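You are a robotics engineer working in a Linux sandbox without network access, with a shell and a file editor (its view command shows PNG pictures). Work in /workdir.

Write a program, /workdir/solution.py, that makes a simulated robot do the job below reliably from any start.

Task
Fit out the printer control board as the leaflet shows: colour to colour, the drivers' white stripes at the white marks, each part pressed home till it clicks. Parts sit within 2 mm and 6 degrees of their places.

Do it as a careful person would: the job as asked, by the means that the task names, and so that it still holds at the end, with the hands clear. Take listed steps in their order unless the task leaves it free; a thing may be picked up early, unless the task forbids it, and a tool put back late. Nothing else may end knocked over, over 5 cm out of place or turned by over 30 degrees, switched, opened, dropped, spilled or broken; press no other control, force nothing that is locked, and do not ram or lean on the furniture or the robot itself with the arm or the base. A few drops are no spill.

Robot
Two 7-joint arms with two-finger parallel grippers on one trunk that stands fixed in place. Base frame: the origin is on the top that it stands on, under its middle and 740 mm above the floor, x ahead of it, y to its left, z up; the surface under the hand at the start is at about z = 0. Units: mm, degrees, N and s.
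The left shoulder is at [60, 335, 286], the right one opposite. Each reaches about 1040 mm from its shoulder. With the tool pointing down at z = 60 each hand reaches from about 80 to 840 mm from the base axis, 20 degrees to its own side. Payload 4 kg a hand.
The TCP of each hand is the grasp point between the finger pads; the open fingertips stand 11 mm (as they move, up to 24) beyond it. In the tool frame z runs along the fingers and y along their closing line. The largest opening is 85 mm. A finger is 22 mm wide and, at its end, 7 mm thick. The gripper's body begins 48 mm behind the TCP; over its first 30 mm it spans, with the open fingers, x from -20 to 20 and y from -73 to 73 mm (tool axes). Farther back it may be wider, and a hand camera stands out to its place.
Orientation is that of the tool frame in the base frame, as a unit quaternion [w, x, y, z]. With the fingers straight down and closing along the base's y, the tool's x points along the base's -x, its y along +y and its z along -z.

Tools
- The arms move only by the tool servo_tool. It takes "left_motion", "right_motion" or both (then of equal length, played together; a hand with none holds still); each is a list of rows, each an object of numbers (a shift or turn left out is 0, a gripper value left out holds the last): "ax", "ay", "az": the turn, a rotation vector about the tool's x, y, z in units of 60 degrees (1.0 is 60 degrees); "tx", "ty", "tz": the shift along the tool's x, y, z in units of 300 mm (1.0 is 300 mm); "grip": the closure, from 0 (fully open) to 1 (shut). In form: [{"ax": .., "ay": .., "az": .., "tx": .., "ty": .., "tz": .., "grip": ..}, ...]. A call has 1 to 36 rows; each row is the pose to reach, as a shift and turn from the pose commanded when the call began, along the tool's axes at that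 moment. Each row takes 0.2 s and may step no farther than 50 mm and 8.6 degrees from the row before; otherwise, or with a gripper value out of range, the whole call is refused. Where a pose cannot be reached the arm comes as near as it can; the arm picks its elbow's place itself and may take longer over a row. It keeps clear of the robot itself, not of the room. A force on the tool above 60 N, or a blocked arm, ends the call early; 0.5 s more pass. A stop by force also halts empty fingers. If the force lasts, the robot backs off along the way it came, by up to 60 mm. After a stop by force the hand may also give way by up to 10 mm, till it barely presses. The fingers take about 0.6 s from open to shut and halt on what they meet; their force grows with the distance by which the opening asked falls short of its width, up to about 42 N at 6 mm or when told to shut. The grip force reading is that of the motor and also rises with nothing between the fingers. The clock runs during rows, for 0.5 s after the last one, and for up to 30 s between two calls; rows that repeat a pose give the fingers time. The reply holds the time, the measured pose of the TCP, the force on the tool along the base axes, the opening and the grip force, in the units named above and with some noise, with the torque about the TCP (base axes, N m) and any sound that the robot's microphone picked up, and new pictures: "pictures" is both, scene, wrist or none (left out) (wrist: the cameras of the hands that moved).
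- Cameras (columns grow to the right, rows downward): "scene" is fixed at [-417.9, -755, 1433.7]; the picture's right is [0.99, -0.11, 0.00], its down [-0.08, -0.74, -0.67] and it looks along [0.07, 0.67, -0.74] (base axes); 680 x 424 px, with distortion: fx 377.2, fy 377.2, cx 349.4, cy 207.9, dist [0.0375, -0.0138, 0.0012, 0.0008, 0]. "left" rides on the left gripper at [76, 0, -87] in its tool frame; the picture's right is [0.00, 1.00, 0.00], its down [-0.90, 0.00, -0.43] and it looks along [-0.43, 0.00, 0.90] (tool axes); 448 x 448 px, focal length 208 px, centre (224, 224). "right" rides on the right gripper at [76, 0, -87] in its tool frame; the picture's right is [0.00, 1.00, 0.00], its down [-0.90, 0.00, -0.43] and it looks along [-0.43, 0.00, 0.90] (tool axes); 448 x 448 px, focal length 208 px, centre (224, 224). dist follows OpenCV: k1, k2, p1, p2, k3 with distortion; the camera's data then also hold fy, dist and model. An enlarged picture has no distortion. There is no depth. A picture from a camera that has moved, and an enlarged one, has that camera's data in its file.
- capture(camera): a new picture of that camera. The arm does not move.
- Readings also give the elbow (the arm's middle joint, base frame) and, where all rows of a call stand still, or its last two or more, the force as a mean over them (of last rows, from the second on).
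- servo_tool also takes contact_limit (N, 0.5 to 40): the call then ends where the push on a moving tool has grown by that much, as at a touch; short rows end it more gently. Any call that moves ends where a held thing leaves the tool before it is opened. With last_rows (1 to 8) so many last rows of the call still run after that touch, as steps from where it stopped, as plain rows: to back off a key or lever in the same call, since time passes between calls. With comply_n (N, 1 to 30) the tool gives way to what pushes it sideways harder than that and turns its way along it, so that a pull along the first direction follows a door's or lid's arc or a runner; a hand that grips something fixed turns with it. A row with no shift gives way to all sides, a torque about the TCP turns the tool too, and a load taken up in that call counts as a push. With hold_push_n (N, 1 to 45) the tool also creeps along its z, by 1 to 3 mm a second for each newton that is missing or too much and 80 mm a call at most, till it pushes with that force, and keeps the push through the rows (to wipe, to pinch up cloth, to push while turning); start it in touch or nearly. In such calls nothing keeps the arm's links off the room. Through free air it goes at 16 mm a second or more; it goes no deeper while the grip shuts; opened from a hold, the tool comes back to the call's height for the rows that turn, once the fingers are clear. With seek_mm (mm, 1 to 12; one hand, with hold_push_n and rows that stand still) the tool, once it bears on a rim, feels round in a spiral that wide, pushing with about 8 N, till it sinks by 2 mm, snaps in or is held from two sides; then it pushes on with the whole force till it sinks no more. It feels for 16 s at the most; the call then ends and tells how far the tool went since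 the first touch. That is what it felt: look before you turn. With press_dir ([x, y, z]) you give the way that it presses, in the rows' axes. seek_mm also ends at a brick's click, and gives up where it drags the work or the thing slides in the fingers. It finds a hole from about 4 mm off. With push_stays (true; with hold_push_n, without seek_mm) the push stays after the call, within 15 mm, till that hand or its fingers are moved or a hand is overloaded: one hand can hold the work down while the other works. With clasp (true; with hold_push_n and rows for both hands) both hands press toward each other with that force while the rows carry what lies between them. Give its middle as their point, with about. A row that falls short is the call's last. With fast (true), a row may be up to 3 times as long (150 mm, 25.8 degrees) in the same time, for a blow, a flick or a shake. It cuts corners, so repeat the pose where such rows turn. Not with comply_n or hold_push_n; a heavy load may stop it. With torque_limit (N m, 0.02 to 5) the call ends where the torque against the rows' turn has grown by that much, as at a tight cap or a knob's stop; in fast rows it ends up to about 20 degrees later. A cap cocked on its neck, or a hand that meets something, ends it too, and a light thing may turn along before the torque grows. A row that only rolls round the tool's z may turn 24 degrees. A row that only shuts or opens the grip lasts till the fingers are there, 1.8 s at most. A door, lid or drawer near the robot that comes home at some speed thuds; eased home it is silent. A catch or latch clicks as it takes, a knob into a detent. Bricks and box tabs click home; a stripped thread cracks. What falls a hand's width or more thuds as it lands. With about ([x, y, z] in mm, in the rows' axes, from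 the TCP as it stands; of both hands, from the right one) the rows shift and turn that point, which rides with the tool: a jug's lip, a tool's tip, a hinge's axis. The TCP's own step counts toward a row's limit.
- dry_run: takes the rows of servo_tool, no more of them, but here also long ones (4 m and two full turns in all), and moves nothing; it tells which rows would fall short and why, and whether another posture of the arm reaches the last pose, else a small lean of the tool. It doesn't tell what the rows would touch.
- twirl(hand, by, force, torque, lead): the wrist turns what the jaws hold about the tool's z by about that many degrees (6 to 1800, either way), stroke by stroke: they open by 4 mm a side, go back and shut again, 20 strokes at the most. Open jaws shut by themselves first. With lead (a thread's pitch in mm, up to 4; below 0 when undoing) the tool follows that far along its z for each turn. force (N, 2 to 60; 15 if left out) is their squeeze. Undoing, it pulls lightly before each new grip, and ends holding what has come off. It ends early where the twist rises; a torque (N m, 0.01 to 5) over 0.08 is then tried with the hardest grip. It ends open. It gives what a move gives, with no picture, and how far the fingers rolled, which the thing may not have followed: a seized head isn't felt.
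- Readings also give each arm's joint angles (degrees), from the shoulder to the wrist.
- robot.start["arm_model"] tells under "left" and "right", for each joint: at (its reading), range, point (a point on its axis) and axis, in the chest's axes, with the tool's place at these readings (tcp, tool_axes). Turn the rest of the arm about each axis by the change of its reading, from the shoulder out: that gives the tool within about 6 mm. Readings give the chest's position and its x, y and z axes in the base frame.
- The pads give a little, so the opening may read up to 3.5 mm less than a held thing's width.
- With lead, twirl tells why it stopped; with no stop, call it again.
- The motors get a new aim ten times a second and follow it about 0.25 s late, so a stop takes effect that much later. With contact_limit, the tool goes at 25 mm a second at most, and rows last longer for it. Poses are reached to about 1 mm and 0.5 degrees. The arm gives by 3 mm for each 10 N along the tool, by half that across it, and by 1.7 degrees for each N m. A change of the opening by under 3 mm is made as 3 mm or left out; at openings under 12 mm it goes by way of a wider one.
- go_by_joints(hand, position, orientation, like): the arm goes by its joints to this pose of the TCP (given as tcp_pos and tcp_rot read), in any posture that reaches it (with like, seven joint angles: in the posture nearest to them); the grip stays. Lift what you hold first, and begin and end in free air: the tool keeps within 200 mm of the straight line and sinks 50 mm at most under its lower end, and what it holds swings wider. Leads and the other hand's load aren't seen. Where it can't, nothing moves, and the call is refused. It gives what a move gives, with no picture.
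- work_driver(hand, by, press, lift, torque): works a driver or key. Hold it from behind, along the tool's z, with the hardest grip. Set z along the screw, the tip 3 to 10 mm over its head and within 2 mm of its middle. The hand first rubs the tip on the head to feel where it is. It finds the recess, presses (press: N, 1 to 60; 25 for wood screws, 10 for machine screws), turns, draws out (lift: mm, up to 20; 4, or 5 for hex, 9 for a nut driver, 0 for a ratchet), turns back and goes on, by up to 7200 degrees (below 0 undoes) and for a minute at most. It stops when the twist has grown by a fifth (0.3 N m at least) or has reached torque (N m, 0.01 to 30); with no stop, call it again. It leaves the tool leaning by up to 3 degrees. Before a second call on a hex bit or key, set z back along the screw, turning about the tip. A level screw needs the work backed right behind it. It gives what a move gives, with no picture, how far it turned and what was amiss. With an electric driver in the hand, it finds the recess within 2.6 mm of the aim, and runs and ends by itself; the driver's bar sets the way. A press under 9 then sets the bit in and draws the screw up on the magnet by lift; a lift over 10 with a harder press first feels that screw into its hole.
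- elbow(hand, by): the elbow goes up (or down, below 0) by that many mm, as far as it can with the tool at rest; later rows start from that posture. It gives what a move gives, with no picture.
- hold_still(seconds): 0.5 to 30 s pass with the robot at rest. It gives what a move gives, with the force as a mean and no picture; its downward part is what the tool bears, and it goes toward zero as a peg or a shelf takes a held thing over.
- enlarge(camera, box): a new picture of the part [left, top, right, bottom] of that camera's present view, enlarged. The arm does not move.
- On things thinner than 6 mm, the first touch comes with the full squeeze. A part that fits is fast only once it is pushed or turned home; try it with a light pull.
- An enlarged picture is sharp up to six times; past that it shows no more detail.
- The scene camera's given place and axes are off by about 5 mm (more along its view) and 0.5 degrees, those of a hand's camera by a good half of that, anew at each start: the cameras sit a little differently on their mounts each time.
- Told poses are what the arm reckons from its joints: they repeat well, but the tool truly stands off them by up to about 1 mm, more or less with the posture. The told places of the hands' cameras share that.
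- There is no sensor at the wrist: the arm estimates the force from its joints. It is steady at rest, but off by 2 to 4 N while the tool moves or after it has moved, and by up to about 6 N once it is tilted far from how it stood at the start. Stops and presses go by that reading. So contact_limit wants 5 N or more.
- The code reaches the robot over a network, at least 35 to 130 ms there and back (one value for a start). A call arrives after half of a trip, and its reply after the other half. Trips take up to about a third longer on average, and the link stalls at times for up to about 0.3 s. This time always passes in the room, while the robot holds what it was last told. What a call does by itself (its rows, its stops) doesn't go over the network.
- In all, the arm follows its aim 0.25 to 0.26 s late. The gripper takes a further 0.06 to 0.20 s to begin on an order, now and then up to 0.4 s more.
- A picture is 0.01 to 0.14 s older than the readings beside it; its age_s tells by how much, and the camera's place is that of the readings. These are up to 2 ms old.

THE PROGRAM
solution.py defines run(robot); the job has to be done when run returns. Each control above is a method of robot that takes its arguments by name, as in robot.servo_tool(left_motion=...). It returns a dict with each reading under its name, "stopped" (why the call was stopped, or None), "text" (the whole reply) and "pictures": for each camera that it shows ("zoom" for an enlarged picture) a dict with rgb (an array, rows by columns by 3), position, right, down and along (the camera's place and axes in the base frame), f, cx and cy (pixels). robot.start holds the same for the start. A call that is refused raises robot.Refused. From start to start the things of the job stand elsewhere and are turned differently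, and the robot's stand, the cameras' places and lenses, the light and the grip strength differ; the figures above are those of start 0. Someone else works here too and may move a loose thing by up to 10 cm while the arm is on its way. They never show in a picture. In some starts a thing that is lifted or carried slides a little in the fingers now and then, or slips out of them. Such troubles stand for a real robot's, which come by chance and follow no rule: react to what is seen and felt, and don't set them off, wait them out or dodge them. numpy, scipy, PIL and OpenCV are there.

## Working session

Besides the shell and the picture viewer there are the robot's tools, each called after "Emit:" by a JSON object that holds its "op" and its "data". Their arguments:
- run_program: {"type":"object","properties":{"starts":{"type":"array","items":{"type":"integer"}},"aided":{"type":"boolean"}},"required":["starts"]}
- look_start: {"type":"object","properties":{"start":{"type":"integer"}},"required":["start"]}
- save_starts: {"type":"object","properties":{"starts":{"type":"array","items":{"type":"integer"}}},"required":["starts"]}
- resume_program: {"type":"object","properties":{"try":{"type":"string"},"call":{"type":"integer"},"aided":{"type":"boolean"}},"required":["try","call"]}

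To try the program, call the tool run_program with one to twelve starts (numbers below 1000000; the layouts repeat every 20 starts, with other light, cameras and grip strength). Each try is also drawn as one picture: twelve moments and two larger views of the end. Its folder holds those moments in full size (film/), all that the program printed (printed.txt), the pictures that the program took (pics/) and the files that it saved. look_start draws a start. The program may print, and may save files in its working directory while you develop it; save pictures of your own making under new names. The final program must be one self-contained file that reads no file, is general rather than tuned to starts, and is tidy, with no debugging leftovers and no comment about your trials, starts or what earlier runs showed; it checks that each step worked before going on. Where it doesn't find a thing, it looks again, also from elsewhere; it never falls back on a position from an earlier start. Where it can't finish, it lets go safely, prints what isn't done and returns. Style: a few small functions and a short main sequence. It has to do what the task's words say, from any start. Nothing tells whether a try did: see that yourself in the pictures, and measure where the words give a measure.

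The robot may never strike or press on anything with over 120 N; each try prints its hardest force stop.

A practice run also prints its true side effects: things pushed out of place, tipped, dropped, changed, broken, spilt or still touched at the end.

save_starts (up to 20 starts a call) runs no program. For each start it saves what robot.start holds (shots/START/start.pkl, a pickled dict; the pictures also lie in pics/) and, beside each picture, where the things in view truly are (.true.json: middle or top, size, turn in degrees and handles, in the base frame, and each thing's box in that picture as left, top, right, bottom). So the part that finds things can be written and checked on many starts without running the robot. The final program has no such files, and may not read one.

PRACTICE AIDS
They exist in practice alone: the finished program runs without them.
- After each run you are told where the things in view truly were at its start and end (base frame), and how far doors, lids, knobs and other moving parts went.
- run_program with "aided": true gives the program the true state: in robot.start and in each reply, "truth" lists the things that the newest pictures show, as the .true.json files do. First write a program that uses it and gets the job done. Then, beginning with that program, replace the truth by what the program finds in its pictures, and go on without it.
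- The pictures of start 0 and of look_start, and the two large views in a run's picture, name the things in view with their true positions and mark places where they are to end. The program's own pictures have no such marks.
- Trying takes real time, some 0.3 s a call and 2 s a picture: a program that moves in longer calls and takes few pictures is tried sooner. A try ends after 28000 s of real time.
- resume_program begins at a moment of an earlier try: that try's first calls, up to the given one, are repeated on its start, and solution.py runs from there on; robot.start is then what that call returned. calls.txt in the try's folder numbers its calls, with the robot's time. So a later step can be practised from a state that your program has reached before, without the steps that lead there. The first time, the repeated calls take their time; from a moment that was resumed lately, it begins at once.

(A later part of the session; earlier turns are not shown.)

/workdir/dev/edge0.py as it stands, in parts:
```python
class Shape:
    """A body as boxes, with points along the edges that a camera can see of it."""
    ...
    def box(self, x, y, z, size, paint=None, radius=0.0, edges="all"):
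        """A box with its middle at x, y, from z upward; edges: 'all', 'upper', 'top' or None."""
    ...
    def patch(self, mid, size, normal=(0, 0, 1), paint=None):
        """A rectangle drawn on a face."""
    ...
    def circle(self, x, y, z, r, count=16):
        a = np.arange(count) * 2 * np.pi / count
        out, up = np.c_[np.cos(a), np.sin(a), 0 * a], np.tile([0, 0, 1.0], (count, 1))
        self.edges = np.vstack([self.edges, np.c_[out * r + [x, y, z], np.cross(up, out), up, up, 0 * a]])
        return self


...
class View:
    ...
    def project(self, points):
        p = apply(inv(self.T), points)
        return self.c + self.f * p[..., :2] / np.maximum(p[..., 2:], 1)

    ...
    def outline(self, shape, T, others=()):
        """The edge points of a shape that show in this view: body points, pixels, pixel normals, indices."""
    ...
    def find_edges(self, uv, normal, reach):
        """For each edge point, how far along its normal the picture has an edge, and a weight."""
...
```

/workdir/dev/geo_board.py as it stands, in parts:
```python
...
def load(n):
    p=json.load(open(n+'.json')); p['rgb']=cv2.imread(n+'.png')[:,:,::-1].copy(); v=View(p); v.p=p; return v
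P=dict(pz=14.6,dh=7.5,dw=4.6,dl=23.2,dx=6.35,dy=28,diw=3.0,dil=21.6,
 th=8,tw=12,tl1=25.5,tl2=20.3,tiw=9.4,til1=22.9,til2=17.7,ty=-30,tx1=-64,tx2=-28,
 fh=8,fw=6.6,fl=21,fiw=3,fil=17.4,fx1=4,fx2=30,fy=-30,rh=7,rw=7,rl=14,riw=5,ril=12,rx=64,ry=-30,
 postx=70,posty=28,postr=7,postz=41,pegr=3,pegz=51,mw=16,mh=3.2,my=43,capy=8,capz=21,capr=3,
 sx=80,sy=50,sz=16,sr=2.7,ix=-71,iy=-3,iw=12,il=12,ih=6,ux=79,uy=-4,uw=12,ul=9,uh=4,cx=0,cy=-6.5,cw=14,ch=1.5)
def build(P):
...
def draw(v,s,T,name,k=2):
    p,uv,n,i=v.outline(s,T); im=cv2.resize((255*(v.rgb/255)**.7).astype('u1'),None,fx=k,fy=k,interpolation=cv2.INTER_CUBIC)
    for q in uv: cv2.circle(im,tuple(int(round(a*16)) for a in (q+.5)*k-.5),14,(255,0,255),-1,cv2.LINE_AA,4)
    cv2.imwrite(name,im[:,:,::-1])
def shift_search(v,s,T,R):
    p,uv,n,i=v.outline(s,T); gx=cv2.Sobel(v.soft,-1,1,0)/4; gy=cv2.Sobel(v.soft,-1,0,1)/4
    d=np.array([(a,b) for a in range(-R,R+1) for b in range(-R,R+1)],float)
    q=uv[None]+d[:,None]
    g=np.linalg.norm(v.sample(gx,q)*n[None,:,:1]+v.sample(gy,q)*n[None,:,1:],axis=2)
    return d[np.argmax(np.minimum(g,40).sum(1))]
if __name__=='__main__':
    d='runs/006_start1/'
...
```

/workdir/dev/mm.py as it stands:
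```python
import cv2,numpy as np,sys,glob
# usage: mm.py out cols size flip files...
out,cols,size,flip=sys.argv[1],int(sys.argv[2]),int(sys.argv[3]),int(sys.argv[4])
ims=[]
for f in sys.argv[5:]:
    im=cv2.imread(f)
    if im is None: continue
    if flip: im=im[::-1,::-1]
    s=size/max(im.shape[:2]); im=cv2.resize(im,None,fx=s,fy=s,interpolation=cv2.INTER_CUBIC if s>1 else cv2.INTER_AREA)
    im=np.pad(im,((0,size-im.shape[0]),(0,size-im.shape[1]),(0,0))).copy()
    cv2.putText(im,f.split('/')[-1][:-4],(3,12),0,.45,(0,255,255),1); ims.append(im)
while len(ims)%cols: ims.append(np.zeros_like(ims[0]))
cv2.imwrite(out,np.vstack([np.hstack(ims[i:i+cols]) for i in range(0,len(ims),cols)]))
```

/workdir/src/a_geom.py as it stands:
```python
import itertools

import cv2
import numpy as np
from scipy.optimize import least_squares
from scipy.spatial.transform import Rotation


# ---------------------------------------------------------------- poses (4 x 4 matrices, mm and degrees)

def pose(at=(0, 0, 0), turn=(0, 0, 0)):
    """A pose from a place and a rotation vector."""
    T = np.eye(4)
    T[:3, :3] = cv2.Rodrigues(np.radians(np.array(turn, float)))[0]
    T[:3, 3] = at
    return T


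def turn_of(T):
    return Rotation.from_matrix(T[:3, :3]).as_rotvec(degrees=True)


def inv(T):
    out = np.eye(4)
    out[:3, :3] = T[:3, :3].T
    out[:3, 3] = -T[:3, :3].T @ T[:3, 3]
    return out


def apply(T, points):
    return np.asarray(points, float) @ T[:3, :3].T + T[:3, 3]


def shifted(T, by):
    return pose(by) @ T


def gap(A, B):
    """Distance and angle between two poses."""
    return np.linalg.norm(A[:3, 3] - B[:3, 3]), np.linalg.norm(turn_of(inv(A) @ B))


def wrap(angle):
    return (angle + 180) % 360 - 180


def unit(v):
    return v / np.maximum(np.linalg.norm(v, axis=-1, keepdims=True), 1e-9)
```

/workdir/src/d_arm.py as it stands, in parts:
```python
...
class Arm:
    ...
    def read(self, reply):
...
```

View /workdir/dev/m.png

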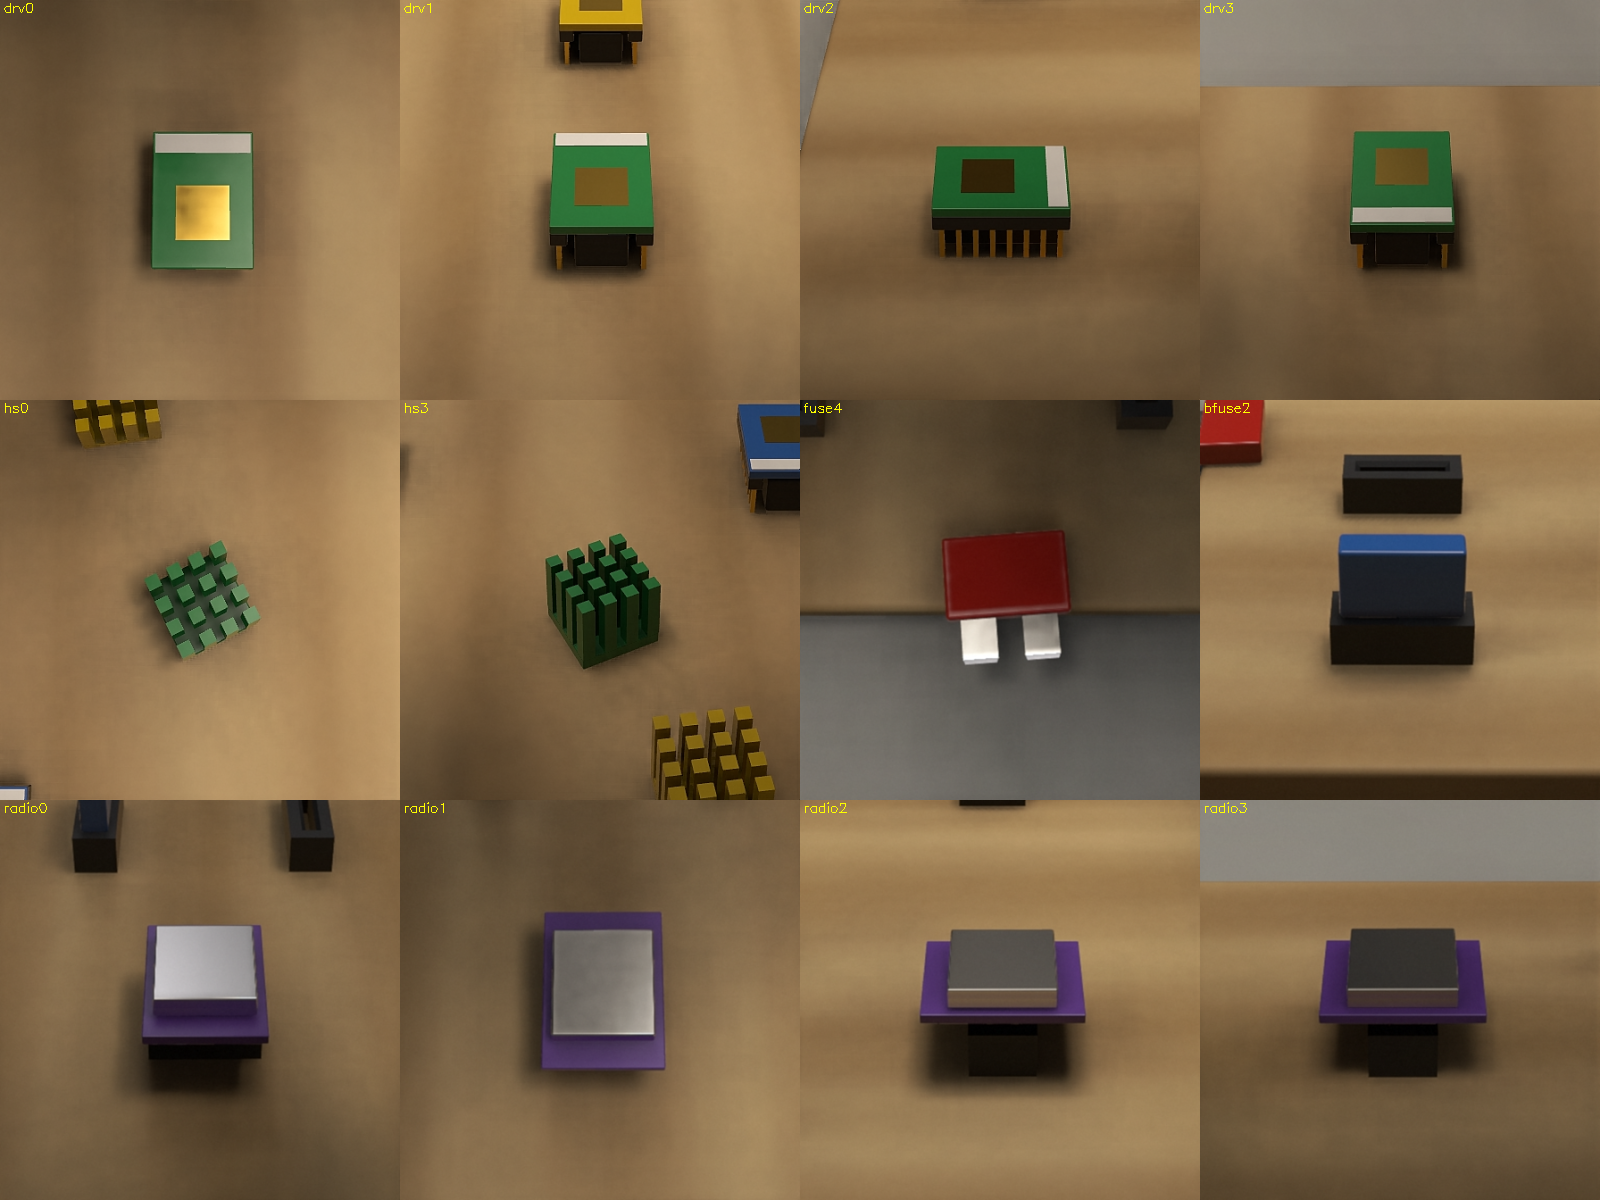

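```bash
cd /workdir; cat > dev/geo_parts.py <<'E'
exec(open('dev/geo_board.py').read().split("if __name__")[0])
np.set_printoptions(precision=2,suppress=True,linewidth=160)
import sys
d='runs/007_start1/'
MOUNT=pose((76.35,0,-87),(0,-25.5,0))@pose(turn=(0,0,90))
def ld(n,X=np.eye(4)):
    v=load(n[:-4]); t=np.array(v.p['tool']); 
    v.told[:3,3]=t[:3,3]+v.told[:3,:3]@MOUNT[:3,:3].T@MOUNT[:3,3]; v.T=v.told@X; return v
P.update({'dh': 8.41, 'dw': 4.68, 'dl': 22.89, 'diw': 2.71, 'dil': 20.93, 'th': 8.42, 'tw': 11.69, 'tl1': 25.02, 'tl2': 19.93, 'tiw': 9.14, 'til1': 22.48, 'til2': 17.39, 'fh': 8.43, 'fw': 6.89, 'fl': 20.7, 'fiw': 3.12, 'fil': 16.93, 'rh': 8.43, 'rw': 7.28, 'rl': 14.29, 'riw': 5.13, 'ril': 12.13,'postr': 6.61, 'postz': 40.54, 'pegr': 2.5, 'pegz': 50.55, 'mw': 16.08, 'mh': 3.11, 'my': 43.47, 'capy': 7.02, 'capz': 21.01, 'capr': 2.65,'sz': 16.51, 'sr': 2.51, 'ix': -72, 'iy': -4, 'iw': 12, 'il': 12, 'ih': 6.9, 'uh': 3.26,'cy': -7, 'ch': 1.26})
def fitv(s,T,v,reaches):
    for reach in reaches:
        p,uv,n,i=v.outline(s,T); off,w=v.find_edges(uv,n,reach); q=uv+off[:,None]*n
        o=least_squares(lambda x: np.r_[w*((v.project(apply(T@pose(x[:3],x[3:]),p))-q)*n).sum(1),x*.2],np.zeros(6),loss='cauchy',f_scale=.5)
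        T=T@pose(o.x[:3],o.x[3:])
    return T
s=build(P); B=pose((302,-173,0),(0,0,-85)); X={}
for side in 'LR':
    vs=[ld(n) for n in sorted(glob.glob(d+side+'b?.png'))]; Ts=[]
    for v in vs:
        sh=shift_search(v,s,B,12); Ts.append(fitv(s,shifted(B,v.T[:3,:2]@sh*215/v.f),v,(3,2,2)))
    def he(x):
        X=pose(x[:3],x[3:6]); W=B@pose(x[6:9],x[9:12]); r=[]
        for v,T in zip(vs,Ts):
            D=inv(W)@v.T@X@inv(v.T)@T; r+=list(D[:3,3])+list(turn_of(D)*3)
        return np.r_[r,x[:3]*.07,x[3:6]*.6,x[8]*.3,x[9:11]*3]
    o=least_squares(he,np.zeros(12)); print(side,o.x); print(o.fun[:6*len(vs)].reshape(-1,6)); X[side]=pose(o.x[:3],o.x[3:6])
def mk():
    s=Shape(); s.line0=s.line; s.line=lambda a,b,n1,n2,radius=0.,count=None: s.line0(a,b,n1,n2,radius,7); return s
def drv(g):
    s=mk(); s.box(0,0,g.top-g.t,(g.w,g.l,g.t),radius=g.r)
    for k in (-1,1):
        s.box(k*6.35,0,g.hz,(g.hw,g.l,g.top-g.t-g.hz))
        for j in range(8): s.box(k*6.35,(j-3.5)*2.54,0,(g.pw,g.pw,g.hz))
    s.patch((0,g.sy,g.top+.02),(g.sw,g.sl)); s.patch((0,g.gy,g.top+.02),(g.gw,g.gw)); s.box(0,0,0,(8,17,6),edges=None); return s
def hs(g):
    s=mk(); s.box(0,0,0,(g.w,g.w,g.b))
    for i in range(4):
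        for j in range(4): s.box((i-1.5)*g.p,(j-1.5)*g.p,g.b,(g.pw,g.pw,g.top-g.b))
    return s
def fuse(g):
    s=mk(); s.box(0,0,g.z,(g.t,g.w,g.top-g.z),radius=g.r)
    for k in (-1,1): s.box(0,k*g.by,0,(g.bt,g.bw,g.z))
    return s
def tb(g):
    s=mk(); s.box(0,0,g.z,(g.w,g.d,g.top-g.z),radius=g.r); s.box(0,g.py,0,(g.pw,g.pd,g.z+.5),radius=g.pr); return s
def radio(g):
    s=mk(); s.box(0,0,g.z,(g.w,g.l,10.6-g.z),radius=g.r); s.box(0,g.sy,10.6-.3,(g.sw,g.sl,g.sh+.3),radius=g.sr,edges='upper'); s.box(0,0,-2,(g.hw,g.hl,g.hh)); return s
def fan(g):
    s=mk(); s.box(0,0,0,(g.w,g.l,g.h),radius=g.r)
    for k in (-1,1):
        s.patch((k*g.ix,0,g.h+.02),(g.iw,g.il)); s.box(k*52.5,0,g.az,(17,g.aw,g.at-g.az),edges='top'); s.circle(k*g.x,0,g.rz,g.rr,32); s.circle(k*g.x,0,g.rz,g.hr,24)
        s.box(k*70,0,0,(12,12,g.rz-.3),edges=None); s.circle(k*g.ix,0,g.hubz,g.hub)
    return s
lie=lambda at,yaw,axis,c: pose(at,(0,0,yaw))@pose(turn=axis)@pose((0,0,-c))
jobs=dict(
 drv=('L',drv,dict(top=10.1,t=1.6,w=15.24,l=20.32,r=.1,hz=6,hw=2.54,pw=.8,sy=8.5,sw=14.4,sl=3,gy=-1.5,gw=8),pose((233,15,8),(0,0,-90))),
 hs=('L',hs,dict(w=13,b=2,p=3.667,pw=2,top=12),pose((320,62,8),(0,0,-153))),
 fuse=('R',fuse,dict(z=6.5,t=5,w=19,top=19,r=.4,by=4.65,bt=.8,bw=5.2),lie((200,-393,10.6),2,(0,90,0),9.5)),
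 gtb=('R',tb,dict(z=8,w=20.3,d=13,top=20,r=.4,py=0,pw=20,pd=7,pr=.5),lie((201,-319,14.5),-35,(90,0,0),10)),
 otb=('R',tb,dict(z=8,w=15.2,d=13,top=20,r=.4,py=0,pw=15,pd=7,pr=.5),lie((254,-314,14.5),-107,(90,0,0),10)),
 radio=('R',radio,dict(z=9,w=18,l=24,r=.1,sy=0,sw=15,sl=16,sh=3.2,sr=.3,hw=17,hl=10,hh=8),pose((290,-435,10),(0,0,-90))),
 fan=('R',fan,dict(w=88,l=44,h=12,r=.2,ix=21.5,iw=39,il=39,az=0,at=5,aw=14,x=70,rz=8,rr=8.5,hr=3.9,hubz=11,hub=7),pose((368,-395,8),(0,0,-90))))
for name in sys.argv[1:]:
    side,f,Q,T=jobs[name]; vs=[ld(n,X[side]) for n in sorted(glob.glob(d+name+'[0-9]*.png'))]
    ids=sorted({round(v.T[0,3]) for v in vs}); gi=[ids.index(round(v.T[0,3])) for v in vs]; N=len(ids)
    bl=lambda Q:f(type('g',(),Q)); keys=list(Q); sh=np.zeros((N,3))
    for it,(reach,free) in enumerate([(8,0),(6,0),(5,0),(6,1),(5,1),(4,1),(3,1),(2,1),(2,1)]):
        s=bl(Q); obs=[]
        for k,v in zip(gi,vs):
            p,uv,n,i=v.outline(s,shifted(T,sh[k])); off,w=v.find_edges(uv,n,reach if v.f>900 else max(2,reach//2)); e=s.edges[i]
            obs.append((k,v,i,uv+off[:,None]*n,n,w,(p-e[:,:3])/np.maximum(e[:,12:],1e-6)))
        x0=np.array([Q[k] for k in keys],float); M=6+3*N; cache={}
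        def res(x):
            key=x[M:].tobytes()
            if key not in cache: cache[key]=bl(dict(zip(keys,x0+x[M:]))).edges if free else s.edges
            e=cache[key]; TT=T@pose(x[:3],x[3:6]); S=sh+x[6:M].reshape(-1,3)
            return np.concatenate([w*((v.project(apply(TT,e[i,:3]+u*e[i,12:])+S[k])-q)*n).sum(1) for k,v,i,q,n,w,u in obs]+[x*.3,S.ravel()*3])
        o=least_squares(res,np.zeros(M+free*len(keys)),loss='cauchy',f_scale=.7,max_nfev=8); x=o.x
        T=T@pose(x[:3],x[3:6]); sh+=x[6:M].reshape(-1,3)
        if free: Q=dict(zip(keys,x0+x[M:]))
    print(name,np.median(np.abs(o.fun)),T[:3,3],T[:3,2],{k:round(float(v),2) for k,v in Q.items()}); print(sh.ravel())
    for j,(k,v) in enumerate(zip(gi,vs)): draw(v,bl(Q),shifted(T,sh[k]),f'dev/o_{name}{j}.png')
E
rm -f dev/o_*; time python3 dev/geo_parts.py drv hs fuse gtb otb radio fan; python3 dev/mm.py dev/m.png 3 560 1 dev/o_{drv2,fuse2,gtb0,otb1,radio2,fan1,fan0,fan8,gtb1}.png
```

```text
L [-0.32  0.55 -0.49  0.28  0.13  0.07 -0.03  0.06  0.15 -0.    0.02 -0.33]
[[ 0.25 -0.03 -0.01  0.03  0.01  0.04]
 [-0.23  0.05  0.07  0.13 -0.04 -0.04]
 [ 0.01 -0.06  0.   -0.2  -0.1  -0.01]
 [-0.03  0.04 -0.05  0.03  0.18  0.01]]
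R [ 1.12  4.93  6.14  2.02  0.41 -2.62 -0.14  0.57 -0.98 -0.05  0.05  2.36]
[[ 0.39  0.31 -0.4   2.03 -1.42 -0.12]
 [-0.77  0.02  1.07 -0.46  3.46 -0.9 ]
 [ 0.38 -0.33 -0.76 -1.72 -1.88  1.02]]
drv 0.15832099755243523 [233.07  15.12   7.48] [-0. -0.  1.] {'top': 10.24, 't': 1.82, 'w': 15.24, 'l': 20.45, 'r': 0.13, 'hz': 6.14, 'hw': 2.63, 'pw': 0.82, 'sy': 8.46, 'sw': 14.61, 'sl': 2.93, 'gy': -2.04, 'gw': 8.13}
[ 0.23  0.1   0.26  0.06 -0.11 -1.56 -0.29  0.29 -0.01 -0.87 -0.16 -0.08]
hs 0.0851690376393715 [319.88  62.13   8.09] [-0. -0.  1.] {'w': 12.93, 'b': 1.99, 'p': 3.66, 'pw': 2.07, 'top': 11.96}
[ 0.09 -0.04 -0.01 -0.04 -0.08  0.09  0.05  0.18 -0.03 -0.09  0.1  -0.21 -0.01 -0.1   0.1 ]
fuse 0.4147735504185115 [ 190.33 -394.25   10.68] [0.99 0.11 0.03] {'z': 6.74, 't': 4.53, 'w': 18.68, 'top': 19.12, 'r': 0.01, 'by': 4.78, 'bt': 1.02, 'bw': 5.4}
[ 0.05 -0.42 -0.02 -0.14  0.04  0.    0.06  0.07  0.02]
gtb 0.15185138927882144 [ 206.71 -310.43   14.74] [-0.54 -0.84  0.01] {'z': 7.7, 'w': 20.07, 'd': 13.39, 'top': 20.56, 'r': 0.35, 'py': 0.52, 'pw': 20.38, 'pd': 7.38, 'pr': 0.37}
[ 0.36  0.01  2.09 -0.01  0.12 -0.14 -0.11 -0.14  0.11]
otb 0.24552338166005483 [ 264.13 -316.53   15.72] [-0.97  0.25  0.02] {'z': 7.47, 'w': 15.83, 'd': 13.85, 'top': 20.73, 'r': 1.52, 'py': 0.14, 'pw': 15.75, 'pd': 7.49, 'pr': 0.93}
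[ 0.25  0.   -3.01 -0.09 -2.24  1.54 -0.01  1.35  0.05 -0.03 -0.02 -0.81]
radio 0.2506481396619902 [ 289.99 -434.82   10.76] [-0.02 -0.01  1.  ] {'z': 8.6, 'w': 18.21, 'l': 24.33, 'r': 0.63, 'sy': 0.03, 'sw': 14.78, 'sl': 16.28, 'sh': 3.44, 'sr': 0.89, 'hw': 17.75, 'hl': 10.29, 'hh': 8.46}
[ 0.81  0.06 -0.4  -0.35  0.1  -0.04  0.48  0.03  0.07 -0.19 -0.06  0.03  0.08 -0.25  0.05]
fan 0.30409322481861734 [ 369.6  -395.05   11.18] [-0.04 -0.    1.  ] {'w': 87.16, 'l': 44.95, 'h': 12.69, 'r': -0.45, 'ix': 21.85, 'iw': 37.52, 'il': 38.63, 'az': 0.0, 'at': 5.6, 'aw': 14.09, 'x': 69.98, 'rz': 7.79, 'rr': 8.93, 'hr': 3.8, 'hubz': 11.0, 'hub': 7.0}
[-2.24 -0.   -0.06 -1.73  1.82 -4.89 -0.9  -1.92 -4.33 -0.    0.23  0.13  0.31 -0.27 -2.39]
real	0m15.378s
user	0m24.913s
sys	0m0.296s
```

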